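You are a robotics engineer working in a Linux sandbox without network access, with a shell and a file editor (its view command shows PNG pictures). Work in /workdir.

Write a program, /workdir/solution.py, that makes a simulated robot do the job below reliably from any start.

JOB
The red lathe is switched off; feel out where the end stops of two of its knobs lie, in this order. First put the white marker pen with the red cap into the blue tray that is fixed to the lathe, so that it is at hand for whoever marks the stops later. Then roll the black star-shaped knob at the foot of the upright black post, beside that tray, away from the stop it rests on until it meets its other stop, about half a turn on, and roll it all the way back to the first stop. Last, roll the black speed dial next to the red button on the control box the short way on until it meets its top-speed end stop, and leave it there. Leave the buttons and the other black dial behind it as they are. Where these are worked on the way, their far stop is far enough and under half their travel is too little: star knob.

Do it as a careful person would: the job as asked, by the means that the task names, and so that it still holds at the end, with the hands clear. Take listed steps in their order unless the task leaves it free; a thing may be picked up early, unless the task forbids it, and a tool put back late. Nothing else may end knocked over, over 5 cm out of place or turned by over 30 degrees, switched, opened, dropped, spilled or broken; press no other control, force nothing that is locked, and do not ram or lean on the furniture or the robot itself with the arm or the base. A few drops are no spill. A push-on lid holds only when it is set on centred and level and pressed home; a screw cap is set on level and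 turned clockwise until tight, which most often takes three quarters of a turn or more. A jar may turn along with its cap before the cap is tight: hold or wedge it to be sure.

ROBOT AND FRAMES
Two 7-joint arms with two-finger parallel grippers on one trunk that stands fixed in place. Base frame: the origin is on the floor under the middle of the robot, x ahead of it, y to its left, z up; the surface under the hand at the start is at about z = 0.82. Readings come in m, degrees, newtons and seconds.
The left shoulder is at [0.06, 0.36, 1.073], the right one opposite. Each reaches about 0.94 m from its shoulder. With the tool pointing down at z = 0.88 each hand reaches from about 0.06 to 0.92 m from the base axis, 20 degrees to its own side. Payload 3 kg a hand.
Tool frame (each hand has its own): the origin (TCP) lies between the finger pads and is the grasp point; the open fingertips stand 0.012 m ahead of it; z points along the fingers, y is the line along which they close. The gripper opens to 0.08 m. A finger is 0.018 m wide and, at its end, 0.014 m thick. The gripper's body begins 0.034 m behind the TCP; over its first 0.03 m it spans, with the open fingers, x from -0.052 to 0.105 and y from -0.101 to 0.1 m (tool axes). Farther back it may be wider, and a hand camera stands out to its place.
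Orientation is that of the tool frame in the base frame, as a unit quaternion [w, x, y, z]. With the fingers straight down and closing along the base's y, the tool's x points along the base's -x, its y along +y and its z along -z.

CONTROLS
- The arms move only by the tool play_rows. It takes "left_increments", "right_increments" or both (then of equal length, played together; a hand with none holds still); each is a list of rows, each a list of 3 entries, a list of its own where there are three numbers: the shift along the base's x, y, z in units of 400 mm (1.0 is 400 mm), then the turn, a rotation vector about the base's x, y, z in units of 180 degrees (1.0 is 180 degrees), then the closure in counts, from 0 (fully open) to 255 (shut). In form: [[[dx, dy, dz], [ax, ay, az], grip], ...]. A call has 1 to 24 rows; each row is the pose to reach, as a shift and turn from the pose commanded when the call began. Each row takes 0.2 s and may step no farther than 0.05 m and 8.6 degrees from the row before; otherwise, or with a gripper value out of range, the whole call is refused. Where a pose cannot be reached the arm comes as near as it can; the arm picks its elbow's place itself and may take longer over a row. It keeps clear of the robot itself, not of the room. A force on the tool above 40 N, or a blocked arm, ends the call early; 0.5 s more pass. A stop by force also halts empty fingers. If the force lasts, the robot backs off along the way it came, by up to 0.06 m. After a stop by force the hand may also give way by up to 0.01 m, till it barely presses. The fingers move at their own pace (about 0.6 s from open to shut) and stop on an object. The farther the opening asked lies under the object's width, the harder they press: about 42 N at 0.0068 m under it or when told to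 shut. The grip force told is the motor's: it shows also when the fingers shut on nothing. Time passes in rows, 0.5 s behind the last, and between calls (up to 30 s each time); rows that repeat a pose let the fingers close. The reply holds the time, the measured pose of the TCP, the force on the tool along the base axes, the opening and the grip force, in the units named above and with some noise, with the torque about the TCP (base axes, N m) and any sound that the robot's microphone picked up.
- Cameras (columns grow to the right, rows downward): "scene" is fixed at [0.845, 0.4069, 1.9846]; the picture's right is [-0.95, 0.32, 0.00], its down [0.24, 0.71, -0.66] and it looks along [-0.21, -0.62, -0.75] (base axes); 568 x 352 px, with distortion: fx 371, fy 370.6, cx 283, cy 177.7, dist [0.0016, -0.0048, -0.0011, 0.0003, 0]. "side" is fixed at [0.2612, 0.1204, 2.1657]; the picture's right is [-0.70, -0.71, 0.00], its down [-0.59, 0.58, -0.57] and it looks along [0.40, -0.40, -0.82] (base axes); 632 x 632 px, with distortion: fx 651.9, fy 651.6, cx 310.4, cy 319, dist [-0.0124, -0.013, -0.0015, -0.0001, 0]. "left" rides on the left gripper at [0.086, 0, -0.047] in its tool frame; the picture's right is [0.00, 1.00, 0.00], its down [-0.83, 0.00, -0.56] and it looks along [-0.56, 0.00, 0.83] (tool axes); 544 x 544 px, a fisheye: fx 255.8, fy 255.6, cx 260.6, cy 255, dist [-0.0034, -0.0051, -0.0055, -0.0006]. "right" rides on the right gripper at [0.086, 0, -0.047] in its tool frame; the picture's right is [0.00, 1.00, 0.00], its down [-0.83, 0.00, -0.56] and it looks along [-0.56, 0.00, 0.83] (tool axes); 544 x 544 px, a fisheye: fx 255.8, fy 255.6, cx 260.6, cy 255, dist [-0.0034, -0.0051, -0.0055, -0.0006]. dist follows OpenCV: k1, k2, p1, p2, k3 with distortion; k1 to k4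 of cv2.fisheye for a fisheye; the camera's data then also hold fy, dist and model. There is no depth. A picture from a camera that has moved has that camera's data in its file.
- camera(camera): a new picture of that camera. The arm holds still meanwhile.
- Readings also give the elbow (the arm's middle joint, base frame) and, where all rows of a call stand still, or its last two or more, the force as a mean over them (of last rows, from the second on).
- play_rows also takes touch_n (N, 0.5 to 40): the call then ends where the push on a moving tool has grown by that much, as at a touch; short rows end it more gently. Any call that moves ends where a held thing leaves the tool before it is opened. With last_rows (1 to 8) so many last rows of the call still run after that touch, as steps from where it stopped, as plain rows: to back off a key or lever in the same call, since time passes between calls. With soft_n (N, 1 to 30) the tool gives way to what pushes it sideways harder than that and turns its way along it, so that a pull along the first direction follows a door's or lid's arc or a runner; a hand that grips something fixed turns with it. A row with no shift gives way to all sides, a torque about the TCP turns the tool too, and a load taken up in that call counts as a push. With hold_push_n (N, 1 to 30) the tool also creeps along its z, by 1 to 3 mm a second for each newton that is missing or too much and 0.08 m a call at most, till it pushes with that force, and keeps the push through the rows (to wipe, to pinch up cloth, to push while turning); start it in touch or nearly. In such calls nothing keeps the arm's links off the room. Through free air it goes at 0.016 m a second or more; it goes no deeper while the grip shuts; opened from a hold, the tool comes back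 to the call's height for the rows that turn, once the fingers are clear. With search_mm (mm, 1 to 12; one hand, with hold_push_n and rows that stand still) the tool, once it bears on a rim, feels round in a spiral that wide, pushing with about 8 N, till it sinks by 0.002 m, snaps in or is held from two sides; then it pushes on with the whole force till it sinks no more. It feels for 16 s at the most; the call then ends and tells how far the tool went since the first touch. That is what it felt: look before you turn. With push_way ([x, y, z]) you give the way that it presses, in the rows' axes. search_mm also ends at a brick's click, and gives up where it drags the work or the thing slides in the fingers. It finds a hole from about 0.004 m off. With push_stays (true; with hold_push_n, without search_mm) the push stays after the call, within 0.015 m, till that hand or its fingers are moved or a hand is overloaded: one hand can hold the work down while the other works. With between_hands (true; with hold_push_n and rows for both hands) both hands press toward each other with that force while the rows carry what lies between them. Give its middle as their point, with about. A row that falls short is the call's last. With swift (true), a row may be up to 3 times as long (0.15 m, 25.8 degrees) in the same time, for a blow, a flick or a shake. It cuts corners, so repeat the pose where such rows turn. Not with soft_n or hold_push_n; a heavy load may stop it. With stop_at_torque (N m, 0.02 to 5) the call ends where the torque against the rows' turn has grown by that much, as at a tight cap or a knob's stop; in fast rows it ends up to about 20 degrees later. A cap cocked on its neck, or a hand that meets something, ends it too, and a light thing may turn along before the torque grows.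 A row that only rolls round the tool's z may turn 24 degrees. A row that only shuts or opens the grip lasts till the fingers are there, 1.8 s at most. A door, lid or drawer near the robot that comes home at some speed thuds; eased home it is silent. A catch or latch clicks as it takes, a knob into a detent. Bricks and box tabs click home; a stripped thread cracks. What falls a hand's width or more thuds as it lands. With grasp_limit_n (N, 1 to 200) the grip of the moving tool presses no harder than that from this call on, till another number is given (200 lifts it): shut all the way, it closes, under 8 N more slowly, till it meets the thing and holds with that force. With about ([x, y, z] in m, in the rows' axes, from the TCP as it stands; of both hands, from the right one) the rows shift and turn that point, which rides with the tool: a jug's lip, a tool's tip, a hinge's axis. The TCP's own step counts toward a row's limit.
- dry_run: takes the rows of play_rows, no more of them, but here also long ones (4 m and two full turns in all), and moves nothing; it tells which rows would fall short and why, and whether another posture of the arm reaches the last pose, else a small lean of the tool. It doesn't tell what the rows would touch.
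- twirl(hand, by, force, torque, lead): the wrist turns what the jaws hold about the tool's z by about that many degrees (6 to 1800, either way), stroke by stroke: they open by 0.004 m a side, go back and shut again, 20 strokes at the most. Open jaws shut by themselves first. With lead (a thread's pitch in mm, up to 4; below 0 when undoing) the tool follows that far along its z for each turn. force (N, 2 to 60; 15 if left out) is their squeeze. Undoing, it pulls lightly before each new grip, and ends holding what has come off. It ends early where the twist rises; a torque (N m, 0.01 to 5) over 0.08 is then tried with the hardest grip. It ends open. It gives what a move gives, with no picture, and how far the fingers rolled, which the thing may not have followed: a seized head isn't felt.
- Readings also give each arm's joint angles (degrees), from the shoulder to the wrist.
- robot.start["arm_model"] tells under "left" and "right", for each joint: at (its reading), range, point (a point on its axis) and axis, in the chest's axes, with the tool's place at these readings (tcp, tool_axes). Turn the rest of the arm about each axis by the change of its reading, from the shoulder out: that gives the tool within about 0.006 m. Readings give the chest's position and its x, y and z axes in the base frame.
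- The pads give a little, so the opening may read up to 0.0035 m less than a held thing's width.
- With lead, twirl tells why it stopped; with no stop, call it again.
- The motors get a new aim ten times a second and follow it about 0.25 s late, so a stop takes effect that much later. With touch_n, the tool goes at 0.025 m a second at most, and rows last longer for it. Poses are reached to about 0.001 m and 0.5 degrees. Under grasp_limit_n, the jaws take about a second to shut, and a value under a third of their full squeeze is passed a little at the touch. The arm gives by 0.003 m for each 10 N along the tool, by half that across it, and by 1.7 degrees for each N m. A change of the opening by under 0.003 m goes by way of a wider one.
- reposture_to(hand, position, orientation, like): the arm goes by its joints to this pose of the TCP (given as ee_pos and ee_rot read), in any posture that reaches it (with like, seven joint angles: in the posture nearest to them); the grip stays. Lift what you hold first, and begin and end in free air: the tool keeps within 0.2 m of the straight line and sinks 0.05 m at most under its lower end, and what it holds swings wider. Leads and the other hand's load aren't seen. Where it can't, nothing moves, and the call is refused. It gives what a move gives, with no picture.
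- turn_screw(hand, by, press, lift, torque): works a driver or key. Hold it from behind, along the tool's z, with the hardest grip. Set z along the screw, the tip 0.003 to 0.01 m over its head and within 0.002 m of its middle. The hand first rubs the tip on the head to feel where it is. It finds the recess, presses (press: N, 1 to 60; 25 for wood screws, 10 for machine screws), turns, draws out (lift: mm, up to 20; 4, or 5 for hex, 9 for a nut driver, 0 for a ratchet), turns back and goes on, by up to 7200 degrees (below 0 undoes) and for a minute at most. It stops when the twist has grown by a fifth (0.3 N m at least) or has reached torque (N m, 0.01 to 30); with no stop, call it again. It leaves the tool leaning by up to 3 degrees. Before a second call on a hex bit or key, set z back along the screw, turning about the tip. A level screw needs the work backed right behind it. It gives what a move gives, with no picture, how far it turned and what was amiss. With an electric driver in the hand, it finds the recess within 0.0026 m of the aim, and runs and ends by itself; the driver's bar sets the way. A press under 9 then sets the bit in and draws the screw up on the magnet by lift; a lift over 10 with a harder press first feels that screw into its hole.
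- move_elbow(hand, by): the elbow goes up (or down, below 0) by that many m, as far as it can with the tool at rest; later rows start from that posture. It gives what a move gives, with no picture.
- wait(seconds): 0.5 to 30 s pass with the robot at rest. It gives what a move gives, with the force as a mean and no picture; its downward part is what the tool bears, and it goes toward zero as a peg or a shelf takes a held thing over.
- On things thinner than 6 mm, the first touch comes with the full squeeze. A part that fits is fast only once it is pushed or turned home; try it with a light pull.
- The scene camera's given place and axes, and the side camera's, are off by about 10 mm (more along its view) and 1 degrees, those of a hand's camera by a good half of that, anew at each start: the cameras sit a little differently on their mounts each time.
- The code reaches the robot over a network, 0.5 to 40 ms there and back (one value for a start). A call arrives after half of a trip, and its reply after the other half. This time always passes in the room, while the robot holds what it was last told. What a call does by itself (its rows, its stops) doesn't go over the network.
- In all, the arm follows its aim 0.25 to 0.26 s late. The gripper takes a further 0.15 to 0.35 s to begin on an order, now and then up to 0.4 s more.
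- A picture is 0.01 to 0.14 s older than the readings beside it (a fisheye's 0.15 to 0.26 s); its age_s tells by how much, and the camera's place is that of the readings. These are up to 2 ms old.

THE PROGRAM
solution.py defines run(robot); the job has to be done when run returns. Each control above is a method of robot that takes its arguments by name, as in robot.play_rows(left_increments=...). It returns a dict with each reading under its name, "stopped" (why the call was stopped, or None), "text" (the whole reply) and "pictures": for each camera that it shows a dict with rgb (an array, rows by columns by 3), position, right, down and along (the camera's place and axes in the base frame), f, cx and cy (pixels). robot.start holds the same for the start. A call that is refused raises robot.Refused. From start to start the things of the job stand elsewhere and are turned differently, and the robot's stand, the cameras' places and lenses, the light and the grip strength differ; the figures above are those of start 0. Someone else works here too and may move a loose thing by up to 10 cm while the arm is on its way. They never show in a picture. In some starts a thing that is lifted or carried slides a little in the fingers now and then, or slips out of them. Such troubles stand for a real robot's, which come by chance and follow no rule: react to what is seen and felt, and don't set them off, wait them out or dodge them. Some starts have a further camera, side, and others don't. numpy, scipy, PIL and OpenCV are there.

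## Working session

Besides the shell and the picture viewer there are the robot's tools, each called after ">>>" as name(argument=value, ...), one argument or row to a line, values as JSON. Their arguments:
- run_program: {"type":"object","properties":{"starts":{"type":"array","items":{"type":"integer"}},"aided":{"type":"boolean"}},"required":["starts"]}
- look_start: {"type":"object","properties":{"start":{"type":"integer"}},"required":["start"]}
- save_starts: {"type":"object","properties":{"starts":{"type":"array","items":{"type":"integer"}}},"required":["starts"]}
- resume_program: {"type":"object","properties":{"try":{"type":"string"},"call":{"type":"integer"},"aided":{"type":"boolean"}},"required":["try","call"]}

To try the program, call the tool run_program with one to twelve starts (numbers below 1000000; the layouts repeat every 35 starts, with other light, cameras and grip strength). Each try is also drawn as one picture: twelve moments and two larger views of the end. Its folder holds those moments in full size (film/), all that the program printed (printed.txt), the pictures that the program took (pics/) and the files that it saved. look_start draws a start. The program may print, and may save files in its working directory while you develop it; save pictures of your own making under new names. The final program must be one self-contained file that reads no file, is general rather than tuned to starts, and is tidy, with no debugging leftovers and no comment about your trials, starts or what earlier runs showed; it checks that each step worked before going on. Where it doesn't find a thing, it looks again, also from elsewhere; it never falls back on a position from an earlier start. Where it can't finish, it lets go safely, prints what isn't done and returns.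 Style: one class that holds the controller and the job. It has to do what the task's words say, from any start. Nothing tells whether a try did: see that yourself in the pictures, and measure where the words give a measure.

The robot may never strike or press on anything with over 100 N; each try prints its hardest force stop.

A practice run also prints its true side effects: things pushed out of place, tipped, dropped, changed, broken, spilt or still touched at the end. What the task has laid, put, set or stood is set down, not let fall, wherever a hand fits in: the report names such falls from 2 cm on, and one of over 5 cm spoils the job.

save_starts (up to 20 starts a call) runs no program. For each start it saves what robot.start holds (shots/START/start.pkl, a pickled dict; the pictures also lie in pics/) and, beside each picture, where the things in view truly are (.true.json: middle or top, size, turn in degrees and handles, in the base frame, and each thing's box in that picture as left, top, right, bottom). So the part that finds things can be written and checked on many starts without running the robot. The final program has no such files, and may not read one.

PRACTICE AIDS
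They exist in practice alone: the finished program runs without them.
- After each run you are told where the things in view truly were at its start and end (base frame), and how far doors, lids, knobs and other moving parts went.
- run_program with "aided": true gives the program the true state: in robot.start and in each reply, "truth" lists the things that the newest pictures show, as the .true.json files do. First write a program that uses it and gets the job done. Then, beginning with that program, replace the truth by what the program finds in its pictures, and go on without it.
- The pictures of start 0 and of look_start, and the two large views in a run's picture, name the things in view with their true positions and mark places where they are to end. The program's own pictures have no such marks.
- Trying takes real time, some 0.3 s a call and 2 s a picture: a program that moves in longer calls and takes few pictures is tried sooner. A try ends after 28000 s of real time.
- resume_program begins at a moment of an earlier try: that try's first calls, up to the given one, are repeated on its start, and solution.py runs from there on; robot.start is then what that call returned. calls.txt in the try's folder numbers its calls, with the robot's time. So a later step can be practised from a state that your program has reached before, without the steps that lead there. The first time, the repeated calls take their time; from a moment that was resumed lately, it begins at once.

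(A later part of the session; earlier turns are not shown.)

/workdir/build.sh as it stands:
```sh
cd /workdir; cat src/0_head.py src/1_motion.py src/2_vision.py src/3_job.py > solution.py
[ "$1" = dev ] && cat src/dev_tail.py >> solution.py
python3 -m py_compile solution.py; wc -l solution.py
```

>>> run_program(
  starts=[1032,1011,1015,1039,1020,1023,1026,1029,1013,1018],
)

```text
start 1032: the program ran to its end; ended at 296 s after 185 calls; force stops 1, the hardest at 40 N; side effects: none; picture: runs/031_start1032/film.png
truly, at the start (base frame, m): marker pen middle [0.279, -0.116, 0.829], turned 101.0 degrees; blue dust tray top [0.798, -0.1, 0.968], turned -90.0 degrees; star knob middle [0.846, -0.272, 0.998], turned to 180.0 degrees (shut 0.0, open 180.0); speed dial middle [0.923, -0.447, 1.216], turned to 235.0 degrees (shut 0.0, open 270.0)
truly, at the end (base frame, m): marker pen middle [0.799, -0.098, 0.979], turned 121.0 degrees; blue dust tray top [0.798, -0.1, 0.968], turned -90.0 degrees; star knob middle [0.846, -0.272, 0.998], turned to 180.0 degrees (shut 0.0, open 180.0); speed dial middle [0.923, -0.447, 1.216], turned to 270.0 degrees (shut 0.0, open 270.0); green start button middle [0.919, -0.366, 1.213], slid to -0.0 (shut 0.0, open 0.004); red stop button middle [0.919, -0.402, 1.213], slid to -0.0 (shut 0.0, open 0.004); chuck screw middle [0.916, -0.237, 1.132], turned to 853.3 degrees (shut 0.0, open 1440.0); accessory post middle [0.884, -0.25, 1.047], slid to -0.0 (shut 0.0, open 0.035); first chuck jaw middle [0.914, -0.203, 1.101], slid to 0.008 (shut 0.0, open 0.014); fourth chuck jaw middle [0.946, -0.203, 1.141], slid to 0.008 (shut 0.0, open 0.014); four-jaw chuck middle [0.95, -0.285, 1.105], turned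 to -0.0 degrees (shut 0.0, open 360.0); direction switch middle [0.976, -0.451, 1.215], turned to 0.0 degrees (shut 0.0, open 60.0); second chuck jaw middle [0.954, -0.203, 1.069], slid to 0.008 (shut 0.0, open 0.014); blue resin handle middle [0.95, -0.117, 1.105], turned 90.0 degrees; third chuck jaw middle [0.986, -0.203, 1.109], slid to 0.008 (shut 0.0, open 0.014)
truly, parts that move: star knob turns from 0 (shut) to 180 (open) degrees: 180 at the start, 0 to 180 on the way, 180 at the end; speed dial turns from 0 (shut) to 270 (open) degrees: 235 at the start, 235 to 270 on the way, 270 at the end; chuck screw turns from 0 (shut) to 1440 (open) degrees: 853.3 at the start, 853.3 to 853.3 on the way, 853.3 at the end; green start button slides from 0 (shut) to 4 (open) mm: -0 at the start, -0 to -0 on the way, -0 at the end; first chuck jaw slides from 0 (shut) to 14 (open) mm: 8 at the start, 8 to 8 on the way, 8 at the end; fourth chuck jaw slides from 0 (shut) to 14 (open) mm: 8 at the start, 8 to 8 on the way, 8 at the end; accessory post slides from 0 (shut) to 35 (open) mm: -0 at the start, -0 to -0 on the way, -0 at the end; red stop button slides from 0 (shut) to 4 (open) mm: -0 at the start, -0 to -0 on the way, -0 at the end
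The pen lies in the tray.
The star knob's stops lie 180 degrees apart; it is back on the first.
The speed dial met its top-speed stop after 38 degrees.
The job is done.

start 1011: the program ran to its end; ended at 279 s after 167 calls; force stops 0; side effects: none; picture: runs/031_start1011/film.png
truly, at the start (base frame, m): marker pen middle [0.287, -0.142, 0.829], turned -88.0 degrees; blue dust tray top [0.798, -0.05, 0.968], turned -90.0 degrees; star knob middle [0.846, -0.222, 0.998], turned to 180.0 degrees (shut 0.0, open 180.0); speed dial middle [0.923, -0.397, 1.216], turned to 235.0 degrees (shut 0.0, open 270.0)
truly, at the end (base frame, m): marker pen middle [0.789, -0.056, 0.977], turned -58.0 degrees; blue dust tray top [0.798, -0.05, 0.968], turned -90.0 degrees; star knob middle [0.846, -0.222, 0.998], turned to 180.0 degrees (shut 0.0, open 180.0); speed dial middle [0.923, -0.397, 1.216], turned to 270.0 degrees (shut 0.0, open 270.0); green start button middle [0.919, -0.316, 1.213], slid to -0.0 (shut 0.0, open 0.004); red stop button middle [0.919, -0.352, 1.213], slid to 0.0 (shut 0.0, open 0.004); chuck screw middle [0.916, -0.187, 1.132], turned to 853.3 degrees (shut 0.0, open 1440.0); accessory post middle [0.884, -0.2, 1.047], slid to -0.0 (shut 0.0, open 0.035); first chuck jaw middle [0.914, -0.154, 1.101], slid to 0.008 (shut 0.0, open 0.014); fourth chuck jaw middle [0.946, -0.154, 1.141], slid to 0.008 (shut 0.0, open 0.014); four-jaw chuck middle [0.95, -0.235, 1.105], turned to -0.0 degrees (shut 0.0, open 360.0); direction switch middle [0.976, -0.401, 1.215], turned to 0.0 degrees (shut 0.0, open 60.0); second chuck jaw middle [0.954, -0.154, 1.069], slid to 0.008 (shut 0.0, open 0.014); blue resin handle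 middle [0.95, -0.067, 1.105], turned 90.0 degrees; third chuck jaw middle [0.986, -0.154, 1.109], slid to 0.008 (shut 0.0, open 0.014)
truly, parts that move: star knob turns from 0 (shut) to 180 (open) degrees: 180 at the start, 0 to 180 on the way, 180 at the end; speed dial turns from 0 (shut) to 270 (open) degrees: 235 at the start, 234.9 to 270 on the way, 270 at the end; chuck screw turns from 0 (shut) to 1440 (open) degrees: 853.3 at the start, 853.3 to 853.3 on the way, 853.3 at the end; green start button slides from 0 (shut) to 4 (open) mm: -0 at the start, -0 to -0 on the way, -0 at the end; first chuck jaw slides from 0 (shut) to 14 (open) mm: 8 at the start, 8 to 8 on the way, 8 at the end; red stop button slides from 0 (shut) to 4 (open) mm: -0 at the start, -0 to -0 on the way, 0 at the end; fourth chuck jaw slides from 0 (shut) to 14 (open) mm: 8 at the start, 8 to 8 on the way, 8 at the end; accessory post slides from 0 (shut) to 35 (open) mm: -0 at the start, -0 to -0 on the way, -0 at the end
The pen lies in the tray.
The star knob's stops lie 180 degrees apart; it is back on the first.
The speed dial met its top-speed stop after 37 degrees.
The job is done.

start 1015: the program ran to its end; ended at 277 s after 163 calls; force stops 0; side effects: none; picture: runs/031_start1015/film.png
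truly, at the start (base frame, m): marker pen middle [0.328, -0.349, 0.829], turned 92.0 degrees; blue dust tray top [0.798, -0.05, 0.968], turned -90.0 degrees; star knob middle [0.846, -0.222, 0.998], turned to 180.0 degrees (shut 0.0, open 180.0); speed dial middle [0.923, -0.397, 1.216], turned to 235.0 degrees (shut 0.0, open 270.0)
truly, at the end (base frame, m): marker pen middle [0.797, -0.05, 0.979], turned -58.0 degrees; blue dust tray top [0.798, -0.05, 0.968], turned -90.0 degrees; star knob middle [0.846, -0.222, 0.998], turned to 180.0 degrees (shut 0.0, open 180.0); speed dial middle [0.923, -0.397, 1.216], turned to 270.0 degrees (shut 0.0, open 270.0); green start button middle [0.919, -0.316, 1.213], slid to -0.0 (shut 0.0, open 0.004); red stop button middle [0.919, -0.352, 1.213], slid to -0.0 (shut 0.0, open 0.004); chuck screw middle [0.916, -0.187, 1.132], turned to 853.3 degrees (shut 0.0, open 1440.0); accessory post middle [0.884, -0.2, 1.047], slid to -0.0 (shut 0.0, open 0.035); first chuck jaw middle [0.914, -0.153, 1.101], slid to 0.008 (shut 0.0, open 0.014); fourth chuck jaw middle [0.946, -0.153, 1.141], slid to 0.008 (shut 0.0, open 0.014); four-jaw chuck middle [0.95, -0.235, 1.105], turned to -0.0 degrees (shut 0.0, open 360.0); direction switch middle [0.976, -0.401, 1.215], turned to 0.0 degrees (shut 0.0, open 60.0); second chuck jaw middle [0.954, -0.153, 1.069], slid to 0.008 (shut 0.0, open 0.014); blue resin handle middle [0.95, -0.067, 1.105], turned 90.0 degrees; third chuck jaw middle [0.986, -0.153, 1.109], slid to 0.008 (shut 0.0, open 0.014)
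truly, parts that move: star knob turns from 0 (shut) to 180 (open) degrees: 180 at the start, 0 to 180 on the way, 180 at the end; speed dial turns from 0 (shut) to 270 (open) degrees: 235 at the start, 235 to 270 on the way, 270 at the end; chuck screw turns from 0 (shut) to 1440 (open) degrees: 853.3 at the start, 853.3 to 853.3 on the way, 853.3 at the end; green start button slides from 0 (shut) to 4 (open) mm: -0 at the start, -0 to -0 on the way, -0 at the end; first chuck jaw slides from 0 (shut) to 14 (open) mm: 8 at the start, 8 to 8 on the way, 8 at the end; fourth chuck jaw slides from 0 (shut) to 14 (open) mm: 8 at the start, 8 to 8 on the way, 8 at the end; red stop button slides from 0 (shut) to 4 (open) mm: -0 at the start, -0 to -0 on the way, -0 at the end; accessory post slides from 0 (shut) to 35 (open) mm: -0 at the start, -0 to -0 on the way, -0 at the end
The pen lies in the tray.
The star knob's stops lie 180 degrees apart; it is back on the first.
The speed dial met its top-speed stop after 38 degrees.
The job is done.

start 1039: the program ran to its end; ended at 302 s after 183 calls; force stops 3, the hardest at 40 N; side effects: none; picture: runs/031_start1039/film.png
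truly, at the start (base frame, m): marker pen middle [0.341, -0.247, 0.829], turned 67.0 degrees; blue dust tray top [0.798, -0.05, 0.968], turned -90.0 degrees; star knob middle [0.846, -0.222, 0.998], turned to 180.0 degrees (shut 0.0, open 180.0); speed dial middle [0.923, -0.397, 1.216], turned to 235.0 degrees (shut 0.0, open 270.0)
truly, at the end (base frame, m): marker pen middle [0.792, -0.054, 0.977], turned -62.0 degrees; blue dust tray top [0.798, -0.05, 0.968], turned -90.0 degrees; star knob middle [0.846, -0.222, 0.998], turned to 180.0 degrees (shut 0.0, open 180.0); speed dial middle [0.923, -0.397, 1.216], turned to 270.0 degrees (shut 0.0, open 270.0); green start button middle [0.919, -0.316, 1.213], slid to -0.0 (shut 0.0, open 0.004); red stop button middle [0.919, -0.352, 1.213], slid to -0.0 (shut 0.0, open 0.004); chuck screw middle [0.916, -0.187, 1.132], turned to 853.3 degrees (shut 0.0, open 1440.0); accessory post middle [0.884, -0.2, 1.047], slid to -0.0 (shut 0.0, open 0.035); first chuck jaw middle [0.914, -0.153, 1.101], slid to 0.008 (shut 0.0, open 0.014); fourth chuck jaw middle [0.946, -0.153, 1.141], slid to 0.008 (shut 0.0, open 0.014); four-jaw chuck middle [0.95, -0.235, 1.105], turned to -0.0 degrees (shut 0.0, open 360.0); direction switch middle [0.976, -0.401, 1.215], turned to 0.0 degrees (shut 0.0, open 60.0); second chuck jaw middle [0.954, -0.153, 1.069], slid to 0.008 (shut 0.0, open 0.014); blue resin handle middle [0.95, -0.067, 1.105], turned 90.0 degrees; third chuck jaw middle [0.986, -0.153, 1.109], slid to 0.008 (shut 0.0, open 0.014)
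truly, parts that move: star knob turns from 0 (shut) to 180 (open) degrees: 180 at the start, 0 to 180 on the way, 180 at the end; speed dial turns from 0 (shut) to 270 (open) degrees: 235 at the start, 235 to 270 on the way, 270 at the end; green start button slides from 0 (shut) to 4 (open) mm: -0 at the start, -0 to -0 on the way, -0 at the end; first chuck jaw slides from 0 (shut) to 14 (open) mm: 8 at the start, 8 to 8 on the way, 8 at the end; red stop button slides from 0 (shut) to 4 (open) mm: -0 at the start, -0 to -0 on the way, -0 at the end; fourth chuck jaw slides from 0 (shut) to 14 (open) mm: 8 at the start, 8 to 8 on the way, 8 at the end; accessory post slides from 0 (shut) to 35 (open) mm: -0 at the start, -0 to -0 on the way, -0 at the end; four-jaw chuck turns from 0 (shut) to 360 (open) degrees: -0 at the start, -0 to -0 on the way, -0 at the end
The pen lies in the tray.
The star knob's stops lie 181 degrees apart; it is back on the first.
The speed dial met its top-speed stop after 37 degrees.
The job is done.

start 1020: the program ran to its end; ended at 298 s after 184 calls; force stops 0; side effects: none; picture: runs/031_start1020/film.png
truly, at the start (base frame, m): marker pen middle [0.317, -0.042, 0.829], turned -170.0 degrees; blue dust tray top [0.798, -0.05, 0.968], turned -90.0 degrees; star knob middle [0.846, -0.222, 0.998], turned to 180.0 degrees (shut 0.0, open 180.0); speed dial middle [0.923, -0.397, 1.216], turned to 235.0 degrees (shut 0.0, open 270.0)
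truly, at the end (base frame, m): marker pen middle [0.789, -0.057, 0.979], turned 121.0 degrees; blue dust tray top [0.798, -0.05, 0.968], turned -90.0 degrees; star knob middle [0.846, -0.222, 0.998], turned to 179.3 degrees (shut 0.0, open 180.0); speed dial middle [0.923, -0.397, 1.216], turned to 270.0 degrees (shut 0.0, open 270.0); green start button middle [0.919, -0.316, 1.213], slid to -0.0 (shut 0.0, open 0.004); red stop button middle [0.919, -0.352, 1.213], slid to -0.0 (shut 0.0, open 0.004); chuck screw middle [0.916, -0.187, 1.132], turned to 853.3 degrees (shut 0.0, open 1440.0); accessory post middle [0.884, -0.2, 1.047], slid to -0.0 (shut 0.0, open 0.035); first chuck jaw middle [0.914, -0.153, 1.101], slid to 0.008 (shut 0.0, open 0.014); fourth chuck jaw middle [0.946, -0.153, 1.141], slid to 0.008 (shut 0.0, open 0.014); four-jaw chuck middle [0.95, -0.235, 1.105], turned to -0.0 degrees (shut 0.0, open 360.0); direction switch middle [0.976, -0.401, 1.215], turned to 0.0 degrees (shut 0.0, open 60.0); second chuck jaw middle [0.954, -0.153, 1.069], slid to 0.008 (shut 0.0, open 0.014); blue resin handle middle [0.95, -0.067, 1.105], turned 90.0 degrees; third chuck jaw middle [0.986, -0.153, 1.109], slid to 0.008 (shut 0.0, open 0.014)
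truly, parts that move: star knob turns from 0 (shut) to 180 (open) degrees: 180 at the start, -0 to 180 on the way, 179.3 at the end; speed dial turns from 0 (shut) to 270 (open) degrees: 235 at the start, 235 to 270 on the way, 270 at the end; chuck screw turns from 0 (shut) to 1440 (open) degrees: 853.3 at the start, 853.3 to 853.3 on the way, 853.3 at the end; green start button slides from 0 (shut) to 4 (open) mm: -0 at the start, -0 to -0 on the way, -0 at the end; first chuck jaw slides from 0 (shut) to 14 (open) mm: 8 at the start, 8 to 8 on the way, 8 at the end; fourth chuck jaw slides from 0 (shut) to 14 (open) mm: 8 at the start, 8 to 8 on the way, 8 at the end; red stop button slides from 0 (shut) to 4 (open) mm: -0 at the start, -0 to -0 on the way, -0 at the end; accessory post slides from 0 (shut) to 35 (open) mm: -0 at the start, -0 to -0 on the way, -0 at the end
The pen lies in the tray.
The star knob's stops lie 179 degrees apart; it is back on the first.
The speed dial met its top-speed stop after 40 degrees.
The job is done.

start 1023: the program ran to its end; ended at 271 s after 164 calls; force stops 0; side effects: none; picture: runs/031_start1023/film.png
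truly, at the start (base frame, m): marker pen middle [0.372, -0.154, 0.829], turned -65.0 degrees; blue dust tray top [0.798, -0.05, 0.968], turned -90.0 degrees; star knob middle [0.846, -0.222, 0.998], turned to 180.0 degrees (shut 0.0, open 180.0); speed dial middle [0.923, -0.397, 1.216], turned to 235.0 degrees (shut 0.0, open 270.0)
truly, at the end (base frame, m): marker pen middle [0.796, -0.049, 0.979], turned -58.0 degrees; blue dust tray top [0.798, -0.05, 0.968], turned -90.0 degrees; star knob middle [0.846, -0.222, 0.998], turned to 179.6 degrees (shut 0.0, open 180.0); speed dial middle [0.923, -0.397, 1.216], turned to 270.0 degrees (shut 0.0, open 270.0); green start button middle [0.919, -0.316, 1.213], slid to -0.0 (shut 0.0, open 0.004); red stop button middle [0.919, -0.352, 1.213], slid to -0.0 (shut 0.0, open 0.004); chuck screw middle [0.916, -0.187, 1.132], turned to 853.3 degrees (shut 0.0, open 1440.0); accessory post middle [0.884, -0.2, 1.047], slid to -0.0 (shut 0.0, open 0.035); first chuck jaw middle [0.914, -0.153, 1.101], slid to 0.008 (shut 0.0, open 0.014); fourth chuck jaw middle [0.946, -0.153, 1.141], slid to 0.008 (shut 0.0, open 0.014); four-jaw chuck middle [0.95, -0.235, 1.105], turned to -0.0 degrees (shut 0.0, open 360.0); direction switch middle [0.976, -0.401, 1.215], turned to 0.0 degrees (shut 0.0, open 60.0); second chuck jaw middle [0.954, -0.153, 1.069], slid to 0.008 (shut 0.0, open 0.014); blue resin handle middle [0.95, -0.067, 1.105], turned 90.0 degrees; third chuck jaw middle [0.986, -0.153, 1.109], slid to 0.008 (shut 0.0, open 0.014)
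truly, parts that move: star knob turns from 0 (shut) to 180 (open) degrees: 180 at the start, -0 to 180 on the way, 179.6 at the end; speed dial turns from 0 (shut) to 270 (open) degrees: 235 at the start, 235 to 270 on the way, 270 at the end; chuck screw turns from 0 (shut) to 1440 (open) degrees: 853.3 at the start, 853.3 to 853.3 on the way, 853.3 at the end; green start button slides from 0 (shut) to 4 (open) mm: -0 at the start, -0 to -0 on the way, -0 at the end; first chuck jaw slides from 0 (shut) to 14 (open) mm: 8 at the start, 8 to 8 on the way, 8 at the end; fourth chuck jaw slides from 0 (shut) to 14 (open) mm: 8 at the start, 8 to 8 on the way, 8 at the end; red stop button slides from 0 (shut) to 4 (open) mm: -0 at the start, -0 to -0 on the way, -0 at the end; accessory post slides from 0 (shut) to 35 (open) mm: -0 at the start, -0 to -0 on the way, -0 at the end
The pen lies in the tray.
The star knob's stops lie 179 degrees apart; it is back on the first.
The speed dial met its top-speed stop after 38 degrees.
The job is done.

start 1026: the program ran to its end; ended at 272 s after 166 calls; force stops 0; side effects: none; picture: runs/031_start1026/film.png
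truly, at the start (base frame, m): marker pen middle [0.429, -0.102, 0.829], turned -55.0 degrees; blue dust tray top [0.798, -0.05, 0.968], turned -90.0 degrees; star knob middle [0.846, -0.222, 0.998], turned to 180.0 degrees (shut 0.0, open 180.0); speed dial middle [0.923, -0.397, 1.216], turned to 235.0 degrees (shut 0.0, open 270.0)
truly, at the end (base frame, m): marker pen middle [0.789, -0.055, 0.977], turned -58.0 degrees; blue dust tray top [0.798, -0.05, 0.968], turned -90.0 degrees; star knob middle [0.846, -0.222, 0.998], turned to 180.0 degrees (shut 0.0, open 180.0); speed dial middle [0.923, -0.397, 1.216], turned to 269.9 degrees (shut 0.0, open 270.0); green start button middle [0.919, -0.316, 1.213], slid to -0.0 (shut 0.0, open 0.004); red stop button middle [0.919, -0.352, 1.213], slid to -0.0 (shut 0.0, open 0.004); chuck screw middle [0.916, -0.187, 1.132], turned to 853.3 degrees (shut 0.0, open 1440.0); accessory post middle [0.884, -0.2, 1.047], slid to -0.0 (shut 0.0, open 0.035); first chuck jaw middle [0.914, -0.153, 1.101], slid to 0.008 (shut 0.0, open 0.014); fourth chuck jaw middle [0.946, -0.153, 1.141], slid to 0.008 (shut 0.0, open 0.014); four-jaw chuck middle [0.95, -0.235, 1.105], turned to -0.0 degrees (shut 0.0, open 360.0); direction switch middle [0.976, -0.401, 1.215], turned to 0.0 degrees (shut 0.0, open 60.0); second chuck jaw middle [0.954, -0.153, 1.069], slid to 0.008 (shut 0.0, open 0.014); blue resin handle middle [0.95, -0.067, 1.105], turned 90.0 degrees; third chuck jaw middle [0.986, -0.153, 1.109], slid to 0.008 (shut 0.0, open 0.014)
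truly, parts that move: star knob turns from 0 (shut) to 180 (open) degrees: 180 at the start, 0 to 180 on the way, 180 at the end; speed dial turns from 0 (shut) to 270 (open) degrees: 235 at the start, 235 to 270 on the way, 269.9 at the end; green start button slides from 0 (shut) to 4 (open) mm: -0 at the start, -0 to -0 on the way, -0 at the end; first chuck jaw slides from 0 (shut) to 14 (open) mm: 8 at the start, 8 to 8 on the way, 8 at the end; fourth chuck jaw slides from 0 (shut) to 14 (open) mm: 8 at the start, 8 to 8 on the way, 8 at the end; red stop button slides from 0 (shut) to 4 (open) mm: -0 at the start, -0 to -0 on the way, -0 at the end; accessory post slides from 0 (shut) to 35 (open) mm: -0 at the start, -0 to -0 on the way, -0 at the end; four-jaw chuck turns from 0 (shut) to 360 (open) degrees: -0 at the start, -0 to -0 on the way, -0 at the end
The pen lies in the tray.
The star knob's stops lie 180 degrees apart; it is back on the first.
The speed dial met its top-speed stop after 38 degrees.
The job is done.

start 1029: the program ran to its end; ended at 270 s after 168 calls; force stops 0; side effects: none; picture: runs/031_start1029/film.png
truly, at the start (base frame, m): marker pen middle [0.471, -0.322, 0.829], turned -93.0 degrees; blue dust tray top [0.798, -0.1, 0.968], turned -90.0 degrees; star knob middle [0.846, -0.272, 0.998], turned to 180.0 degrees (shut 0.0, open 180.0); speed dial middle [0.923, -0.447, 1.216], turned to 235.0 degrees (shut 0.0, open 270.0)
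truly, at the end (base frame, m): marker pen middle [0.798, -0.103, 0.98], turned -58.0 degrees; blue dust tray top [0.798, -0.1, 0.968], turned -90.0 degrees; star knob middle [0.846, -0.272, 0.998], turned to 180.0 degrees (shut 0.0, open 180.0); speed dial middle [0.923, -0.447, 1.216], turned to 270.0 degrees (shut 0.0, open 270.0); green start button middle [0.919, -0.366, 1.213], slid to -0.0 (shut 0.0, open 0.004); red stop button middle [0.919, -0.402, 1.213], slid to -0.0 (shut 0.0, open 0.004); chuck screw middle [0.916, -0.237, 1.132], turned to 853.3 degrees (shut 0.0, open 1440.0); accessory post middle [0.884, -0.25, 1.047], slid to -0.0 (shut 0.0, open 0.035); first chuck jaw middle [0.914, -0.204, 1.101], slid to 0.008 (shut 0.0, open 0.014); fourth chuck jaw middle [0.946, -0.204, 1.141], slid to 0.008 (shut 0.0, open 0.014); four-jaw chuck middle [0.95, -0.285, 1.105], turned to -0.0 degrees (shut 0.0, open 360.0); direction switch middle [0.976, -0.451, 1.215], turned to 0.0 degrees (shut 0.0, open 60.0); second chuck jaw middle [0.954, -0.204, 1.069], slid to 0.008 (shut 0.0, open 0.014); blue resin handle middle [0.95, -0.117, 1.105], turned 90.0 degrees; third chuck jaw middle [0.986, -0.204, 1.109], slid to 0.008 (shut 0.0, open 0.014)
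truly, parts that move: star knob turns from 0 (shut) to 180 (open) degrees: 180 at the start, 0 to 180 on the way, 180 at the end; speed dial turns from 0 (shut) to 270 (open) degrees: 235 at the start, 235 to 270 on the way, 270 at the end; chuck screw turns from 0 (shut) to 1440 (open) degrees: 853.3 at the start, 853.3 to 853.3 on the way, 853.3 at the end; green start button slides from 0 (shut) to 4 (open) mm: -0 at the start, -0 to -0 on the way, -0 at the end; first chuck jaw slides from 0 (shut) to 14 (open) mm: 8 at the start, 8 to 8 on the way, 8 at the end; fourth chuck jaw slides from 0 (shut) to 14 (open) mm: 8 at the start, 8 to 8 on the way, 8 at the end; accessory post slides from 0 (shut) to 35 (open) mm: -0 at the start, -0 to -0 on the way, -0 at the end; red stop button slides from 0 (shut) to 4 (open) mm: -0 at the start, -0 to -0 on the way, -0 at the end
The pen lies in the tray.
The star knob's stops lie 180 degrees apart; it is back on the first.
The speed dial met its top-speed stop after 37 degrees.
The job is done.

start 1013: the program ran to its end; ended at 282 s after 168 calls; force stops 0; side effects: none; picture: runs/031_start1013/film.png
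truly, at the start (base frame, m): marker pen middle [0.411, -0.235, 0.829], turned -134.0 degrees; blue dust tray top [0.798, -0.1, 0.968], turned -90.0 degrees; star knob middle [0.846, -0.272, 0.998], turned to 180.0 degrees (shut 0.0, open 180.0); speed dial middle [0.923, -0.447, 1.216], turned to 235.0 degrees (shut 0.0, open 270.0)
truly, at the end (base frame, m): marker pen middle [0.797, -0.1, 0.98], turned 122.0 degrees; blue dust tray top [0.798, -0.1, 0.968], turned -90.0 degrees; star knob middle [0.846, -0.272, 0.998], turned to 180.0 degrees (shut 0.0, open 180.0); speed dial middle [0.923, -0.447, 1.216], turned to 269.8 degrees (shut 0.0, open 270.0); green start button middle [0.919, -0.366, 1.213], slid to -0.0 (shut 0.0, open 0.004); red stop button middle [0.919, -0.402, 1.213], slid to -0.0 (shut 0.0, open 0.004); chuck screw middle [0.916, -0.237, 1.132], turned to 853.3 degrees (shut 0.0, open 1440.0); accessory post middle [0.884, -0.25, 1.047], slid to -0.0 (shut 0.0, open 0.035); first chuck jaw middle [0.914, -0.203, 1.101], slid to 0.008 (shut 0.0, open 0.014); fourth chuck jaw middle [0.946, -0.203, 1.141], slid to 0.008 (shut 0.0, open 0.014); four-jaw chuck middle [0.95, -0.285, 1.105], turned to -0.0 degrees (shut 0.0, open 360.0); direction switch middle [0.976, -0.451, 1.215], turned to 0.0 degrees (shut 0.0, open 60.0); second chuck jaw middle [0.954, -0.203, 1.069], slid to 0.008 (shut 0.0, open 0.014); blue resin handle middle [0.95, -0.117, 1.105], turned 90.0 degrees; third chuck jaw middle [0.986, -0.203, 1.109], slid to 0.008 (shut 0.0, open 0.014)
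truly, parts that move: star knob turns from 0 (shut) to 180 (open) degrees: 180 at the start, 0 to 180 on the way, 180 at the end; speed dial turns from 0 (shut) to 270 (open) degrees: 235 at the start, 235 to 270 on the way, 269.8 at the end; chuck screw turns from 0 (shut) to 1440 (open) degrees: 853.3 at the start, 853.3 to 853.3 on the way, 853.3 at the end; green start button slides from 0 (shut) to 4 (open) mm: -0 at the start, -0 to -0 on the way, -0 at the end; first chuck jaw slides from 0 (shut) to 14 (open) mm: 8 at the start, 8 to 8 on the way, 8 at the end; fourth chuck jaw slides from 0 (shut) to 14 (open) mm: 8 at the start, 8 to 8 on the way, 8 at the end; red stop button slides from 0 (shut) to 4 (open) mm: -0 at the start, -0 to -0 on the way, -0 at the end; accessory post slides from 0 (shut) to 35 (open) mm: -0 at the start, -0 to -0 on the way, -0 at the end
The pen lies in the tray.
The star knob's stops lie 178 degrees apart; it is back on the first.
The speed dial met its top-speed stop after 38 degrees.
The job is done.

start 1018: the program ran to its end; ended at 330 s after 203 calls; force stops 0; side effects: none; picture: runs/031_start1018/film.png
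truly, at the start (base frame, m): marker pen middle [0.363, -0.116, 0.829], turned -123.0 degrees; blue dust tray top [0.798, -0.05, 0.968], turned -90.0 degrees; star knob middle [0.846, -0.222, 0.998], turned to 180.0 degrees (shut 0.0, open 180.0); speed dial middle [0.923, -0.397, 1.216], turned to 235.0 degrees (shut 0.0, open 270.0)
truly, at the end (base frame, m): marker pen middle [0.796, -0.049, 0.98], turned 122.0 degrees; blue dust tray top [0.798, -0.05, 0.968], turned -90.0 degrees; star knob middle [0.846, -0.222, 0.998], turned to 179.9 degrees (shut 0.0, open 180.0); speed dial middle [0.923, -0.397, 1.216], turned to 269.9 degrees (shut 0.0, open 270.0); green start button middle [0.919, -0.316, 1.213], slid to -0.0 (shut 0.0, open 0.004); red stop button middle [0.919, -0.352, 1.213], slid to -0.0 (shut 0.0, open 0.004); chuck screw middle [0.916, -0.187, 1.132], turned to 853.3 degrees (shut 0.0, open 1440.0); accessory post middle [0.884, -0.2, 1.047], slid to -0.0 (shut 0.0, open 0.035); first chuck jaw middle [0.914, -0.153, 1.101], slid to 0.008 (shut 0.0, open 0.014); fourth chuck jaw middle [0.946, -0.153, 1.141], slid to 0.008 (shut 0.0, open 0.014); four-jaw chuck middle [0.95, -0.235, 1.105], turned to -0.0 degrees (shut 0.0, open 360.0); direction switch middle [0.976, -0.401, 1.215], turned to 0.0 degrees (shut 0.0, open 60.0); second chuck jaw middle [0.954, -0.153, 1.069], slid to 0.008 (shut 0.0, open 0.014); blue resin handle middle [0.95, -0.067, 1.105], turned 90.0 degrees; third chuck jaw middle [0.986, -0.153, 1.109], slid to 0.008 (shut 0.0, open 0.014)
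truly, parts that move: star knob turns from 0 (shut) to 180 (open) degrees: 180 at the start, -0 to 180 on the way, 179.9 at the end; speed dial turns from 0 (shut) to 270 (open) degrees: 235 at the start, 235 to 270 on the way, 269.9 at the end; green start button slides from 0 (shut) to 4 (open) mm: -0 at the start, -0 to -0 on the way, -0 at the end; first chuck jaw slides from 0 (shut) to 14 (open) mm: 8 at the start, 8 to 8 on the way, 8 at the end; fourth chuck jaw slides from 0 (shut) to 14 (open) mm: 8 at the start, 8 to 8 on the way, 8 at the end; accessory post slides from 0 (shut) to 35 (open) mm: -0 at the start, -0 to -0 on the way, -0 at the end; red stop button slides from 0 (shut) to 4 (open) mm: -0 at the start, -0 to -0 on the way, -0 at the end; four-jaw chuck turns from 0 (shut) to 360 (open) degrees: -0 at the start, -0 to -0 on the way, -0 at the end
The pen lies in the tray.
The star knob's stops lie 180 degrees apart; it is back on the first.
The speed dial met its top-speed stop after 38 degrees.
The job is done.
```

```bash
cd /workdir && ls runs/031_start1039; for s in 1032 1039; do echo == $s; grep -n -i -B2 -A1 "force on\|40 N\|overload\|force stop" runs/031_start$s/calls.txt | cut -c1-260 | head -40; done; head -5 runs/031_start1039/calls.txt | cut -c1-250
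```

```text
calls.txt
film
film.png
pics
printed.txt
solution.py
== 1032
== 1039
1 2.4 s play_rows
2 5.1 s reposture_to
3 6.1 s wait
4 6.2 s camera
5 9.0 s reposture_to
```

View /workdir/runs/031_start1039/film.png

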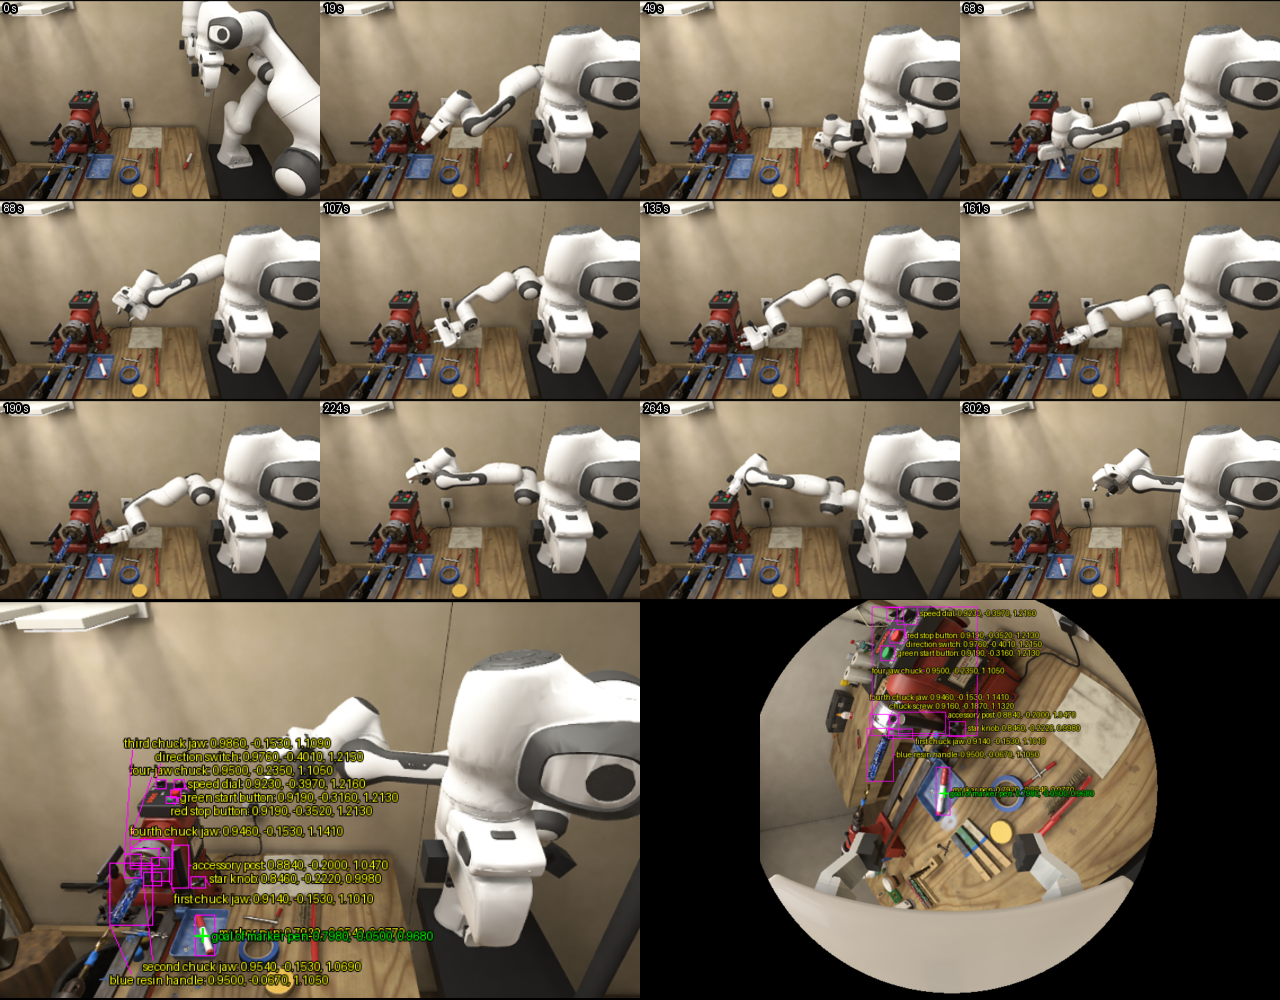

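```bash
cd /workdir && cp solution.py solution_031.py && cat src/dev_tail.py && sh build.sh dev
```

```text
import pickle as _pk, sys as _sys
np.set_printoptions(suppress=True, precision=4, linewidth=200)
_log = open('log.txt', 'w')
def _p(*a): print(*a, file=_log, flush=True)
class _Spy:
    def __init__(s, r): s.r = r; s.start = r.start; s.Refused = r.Refused; s.n = 0
    def __getattr__(s, name):
        def call(**k):
            who = [f.f_code.co_name for f in (_sys._getframe(i) for i in (2, 3))]
            s.n += 1; l = getattr(s.r, name)(**k)
            T = {t['name']: t for t in l.get('truth', [])}
            if name == 'camera':
                _pk.dump({a: b for a, b in l.items() if a != 'text'}, open(f'snap_{s.n:03d}_right.pkl', 'wb'))
                p = T.get('marker pen'); _p(s.n, 'camera', who, p and (p['centre'], p['yaw'], p['foot_top_z']))
            else:
                _p(s.n, name[:4], who, l['time'], l['right_ee_pos'], 'F', l['right_force'], 'M', l['right_moment'], l['right_opening'], l['right_gripper_force'], 'ey', l['right_elbow'][1],
                   [T[n]['now'] for n in ('star knob', 'speed dial') if n in T], ('STOP ' + l['stopped']) if l['stopped'] else '', l.get('sound', '') or '')
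            return l
        return call
def _trace(name):
    f = getattr(LatheJob, name)
    def g(s, *a, **k):
        try: r = f(s, *a, **k)
        except Exception as e: _p('  #', name, 'RAISED', repr(e)); raise
        _p('  #', name, r[:2] if name == 'find_knob' else r[0] if name == 'find_dial' else (r[0], r[2]) if name == 'pose_to_lay' else (r, s.tray, s.yaw) if name == 'fit_tray' else s.mount if name == 'calibrate' else r); return r
    setattr(LatheJob, name, g)
for _n in 'fit_tray calibrate search_pen see_pen pen_in_hand pick_pen carry_pen check_hold hover reach_pen put_pen_back lies_in_tray fit_knob find_knob roll_knob loosen_knob tighten_knob find_dial stroke_dial pointer_angle'.split(): _trace(_n)
def run(robot):
    LatheJob(_Spy(robot)).run()
1005 solution.py
```

>>> run_program(
  starts=[1039,1032],
  aided=true,
)

```text
start 1039: the program ran to its end; ended at 271 s after 160 calls; force stops 1, the hardest at 40 N; side effects: none; picture: runs/032_start1039/film.png
truly, at the start (base frame, m): marker pen middle [0.341, -0.247, 0.829], turned 67.0 degrees; blue dust tray top [0.798, -0.05, 0.968], turned -90.0 degrees; star knob middle [0.846, -0.222, 0.998], turned to 180.0 degrees (shut 0.0, open 180.0); speed dial middle [0.923, -0.397, 1.216], turned to 235.0 degrees (shut 0.0, open 270.0)
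truly, at the end (base frame, m): marker pen middle [0.792, -0.053, 0.977], turned -62.0 degrees; blue dust tray top [0.798, -0.05, 0.968], turned -90.0 degrees; star knob middle [0.846, -0.222, 0.998], turned to 180.0 degrees (shut 0.0, open 180.0); speed dial middle [0.923, -0.397, 1.216], turned to 270.0 degrees (shut 0.0, open 270.0); green start button middle [0.919, -0.316, 1.213], slid to -0.0 (shut 0.0, open 0.004); red stop button middle [0.919, -0.352, 1.213], slid to -0.0 (shut 0.0, open 0.004); chuck screw middle [0.916, -0.187, 1.132], turned to 853.3 degrees (shut 0.0, open 1440.0); accessory post middle [0.884, -0.2, 1.047], slid to -0.0 (shut 0.0, open 0.035); first chuck jaw middle [0.914, -0.153, 1.101], slid to 0.008 (shut 0.0, open 0.014); fourth chuck jaw middle [0.946, -0.153, 1.141], slid to 0.008 (shut 0.0, open 0.014); four-jaw chuck middle [0.95, -0.235, 1.105], turned to -0.0 degrees (shut 0.0, open 360.0); direction switch middle [0.976, -0.401, 1.215], turned to 0.0 degrees (shut 0.0, open 60.0); second chuck jaw middle [0.954, -0.153, 1.069], slid to 0.008 (shut 0.0, open 0.014); blue resin handle middle [0.95, -0.067, 1.105], turned 90.0 degrees; third chuck jaw middle [0.986, -0.153, 1.109], slid to 0.008 (shut 0.0, open 0.014)
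truly, parts that move: star knob turns from 0 (shut) to 180 (open) degrees: 180 at the start, 0 to 180 on the way, 180 at the end; speed dial turns from 0 (shut) to 270 (open) degrees: 235 at the start, 235 to 270 on the way, 270 at the end; green start button slides from 0 (shut) to 4 (open) mm: -0 at the start, -0 to -0 on the way, -0 at the end; first chuck jaw slides from 0 (shut) to 14 (open) mm: 8 at the start, 8 to 8 on the way, 8 at the end; red stop button slides from 0 (shut) to 4 (open) mm: -0 at the start, -0 to -0 on the way, -0 at the end; fourth chuck jaw slides from 0 (shut) to 14 (open) mm: 8 at the start, 8 to 8 on the way, 8 at the end; accessory post slides from 0 (shut) to 35 (open) mm: -0 at the start, -0 to -0 on the way, -0 at the end; four-jaw chuck turns from 0 (shut) to 360 (open) degrees: -0 at the start, -0 to -0 on the way, -0 at the end
The pen lies in the tray.
The star knob's stops lie 180 degrees apart; it is back on the first.
The speed dial met its top-speed stop after 39 degrees.
The job is done.

start 1032: the program ran to its end; ended at 281 s after 176 calls; force stops 0; side effects: none; picture: runs/032_start1032/film.png
truly, at the start (base frame, m): marker pen middle [0.279, -0.116, 0.829], turned 101.0 degrees; blue dust tray top [0.798, -0.1, 0.968], turned -90.0 degrees; star knob middle [0.846, -0.272, 0.998], turned to 180.0 degrees (shut 0.0, open 180.0); speed dial middle [0.923, -0.447, 1.216], turned to 235.0 degrees (shut 0.0, open 270.0)
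truly, at the end (base frame, m): marker pen middle [0.8, -0.1, 0.979], turned 121.0 degrees; blue dust tray top [0.798, -0.1, 0.968], turned -90.0 degrees; star knob middle [0.846, -0.272, 0.998], turned to 180.0 degrees (shut 0.0, open 180.0); speed dial middle [0.923, -0.447, 1.216], turned to 270.0 degrees (shut 0.0, open 270.0); green start button middle [0.919, -0.366, 1.213], slid to -0.0 (shut 0.0, open 0.004); red stop button middle [0.919, -0.402, 1.213], slid to -0.0 (shut 0.0, open 0.004); chuck screw middle [0.916, -0.237, 1.132], turned to 853.3 degrees (shut 0.0, open 1440.0); accessory post middle [0.884, -0.25, 1.047], slid to -0.0 (shut 0.0, open 0.035); first chuck jaw middle [0.914, -0.203, 1.101], slid to 0.008 (shut 0.0, open 0.014); fourth chuck jaw middle [0.946, -0.203, 1.141], slid to 0.008 (shut 0.0, open 0.014); four-jaw chuck middle [0.95, -0.285, 1.105], turned to -0.0 degrees (shut 0.0, open 360.0); direction switch middle [0.976, -0.451, 1.215], turned to 0.0 degrees (shut 0.0, open 60.0); second chuck jaw middle [0.954, -0.203, 1.069], slid to 0.008 (shut 0.0, open 0.014); blue resin handle middle [0.95, -0.117, 1.105], turned 90.0 degrees; third chuck jaw middle [0.986, -0.203, 1.109], slid to 0.008 (shut 0.0, open 0.014)
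truly, parts that move: star knob turns from 0 (shut) to 180 (open) degrees: 180 at the start, 0 to 180 on the way, 180 at the end; speed dial turns from 0 (shut) to 270 (open) degrees: 235 at the start, 235 to 270 on the way, 270 at the end; chuck screw turns from 0 (shut) to 1440 (open) degrees: 853.3 at the start, 853.3 to 853.3 on the way, 853.3 at the end; green start button slides from 0 (shut) to 4 (open) mm: -0 at the start, -0 to -0 on the way, -0 at the end; first chuck jaw slides from 0 (shut) to 14 (open) mm: 8 at the start, 8 to 8 on the way, 8 at the end; fourth chuck jaw slides from 0 (shut) to 14 (open) mm: 8 at the start, 8 to 8 on the way, 8 at the end; accessory post slides from 0 (shut) to 35 (open) mm: -0 at the start, -0 to -0 on the way, -0 at the end; red stop button slides from 0 (shut) to 4 (open) mm: -0 at the start, -0 to -0 on the way, -0 at the end
The pen lies in the tray.
The star knob's stops lie 180 degrees apart; it is back on the first.
The speed dial met its top-speed stop after 36 degrees.
The job is done.
```

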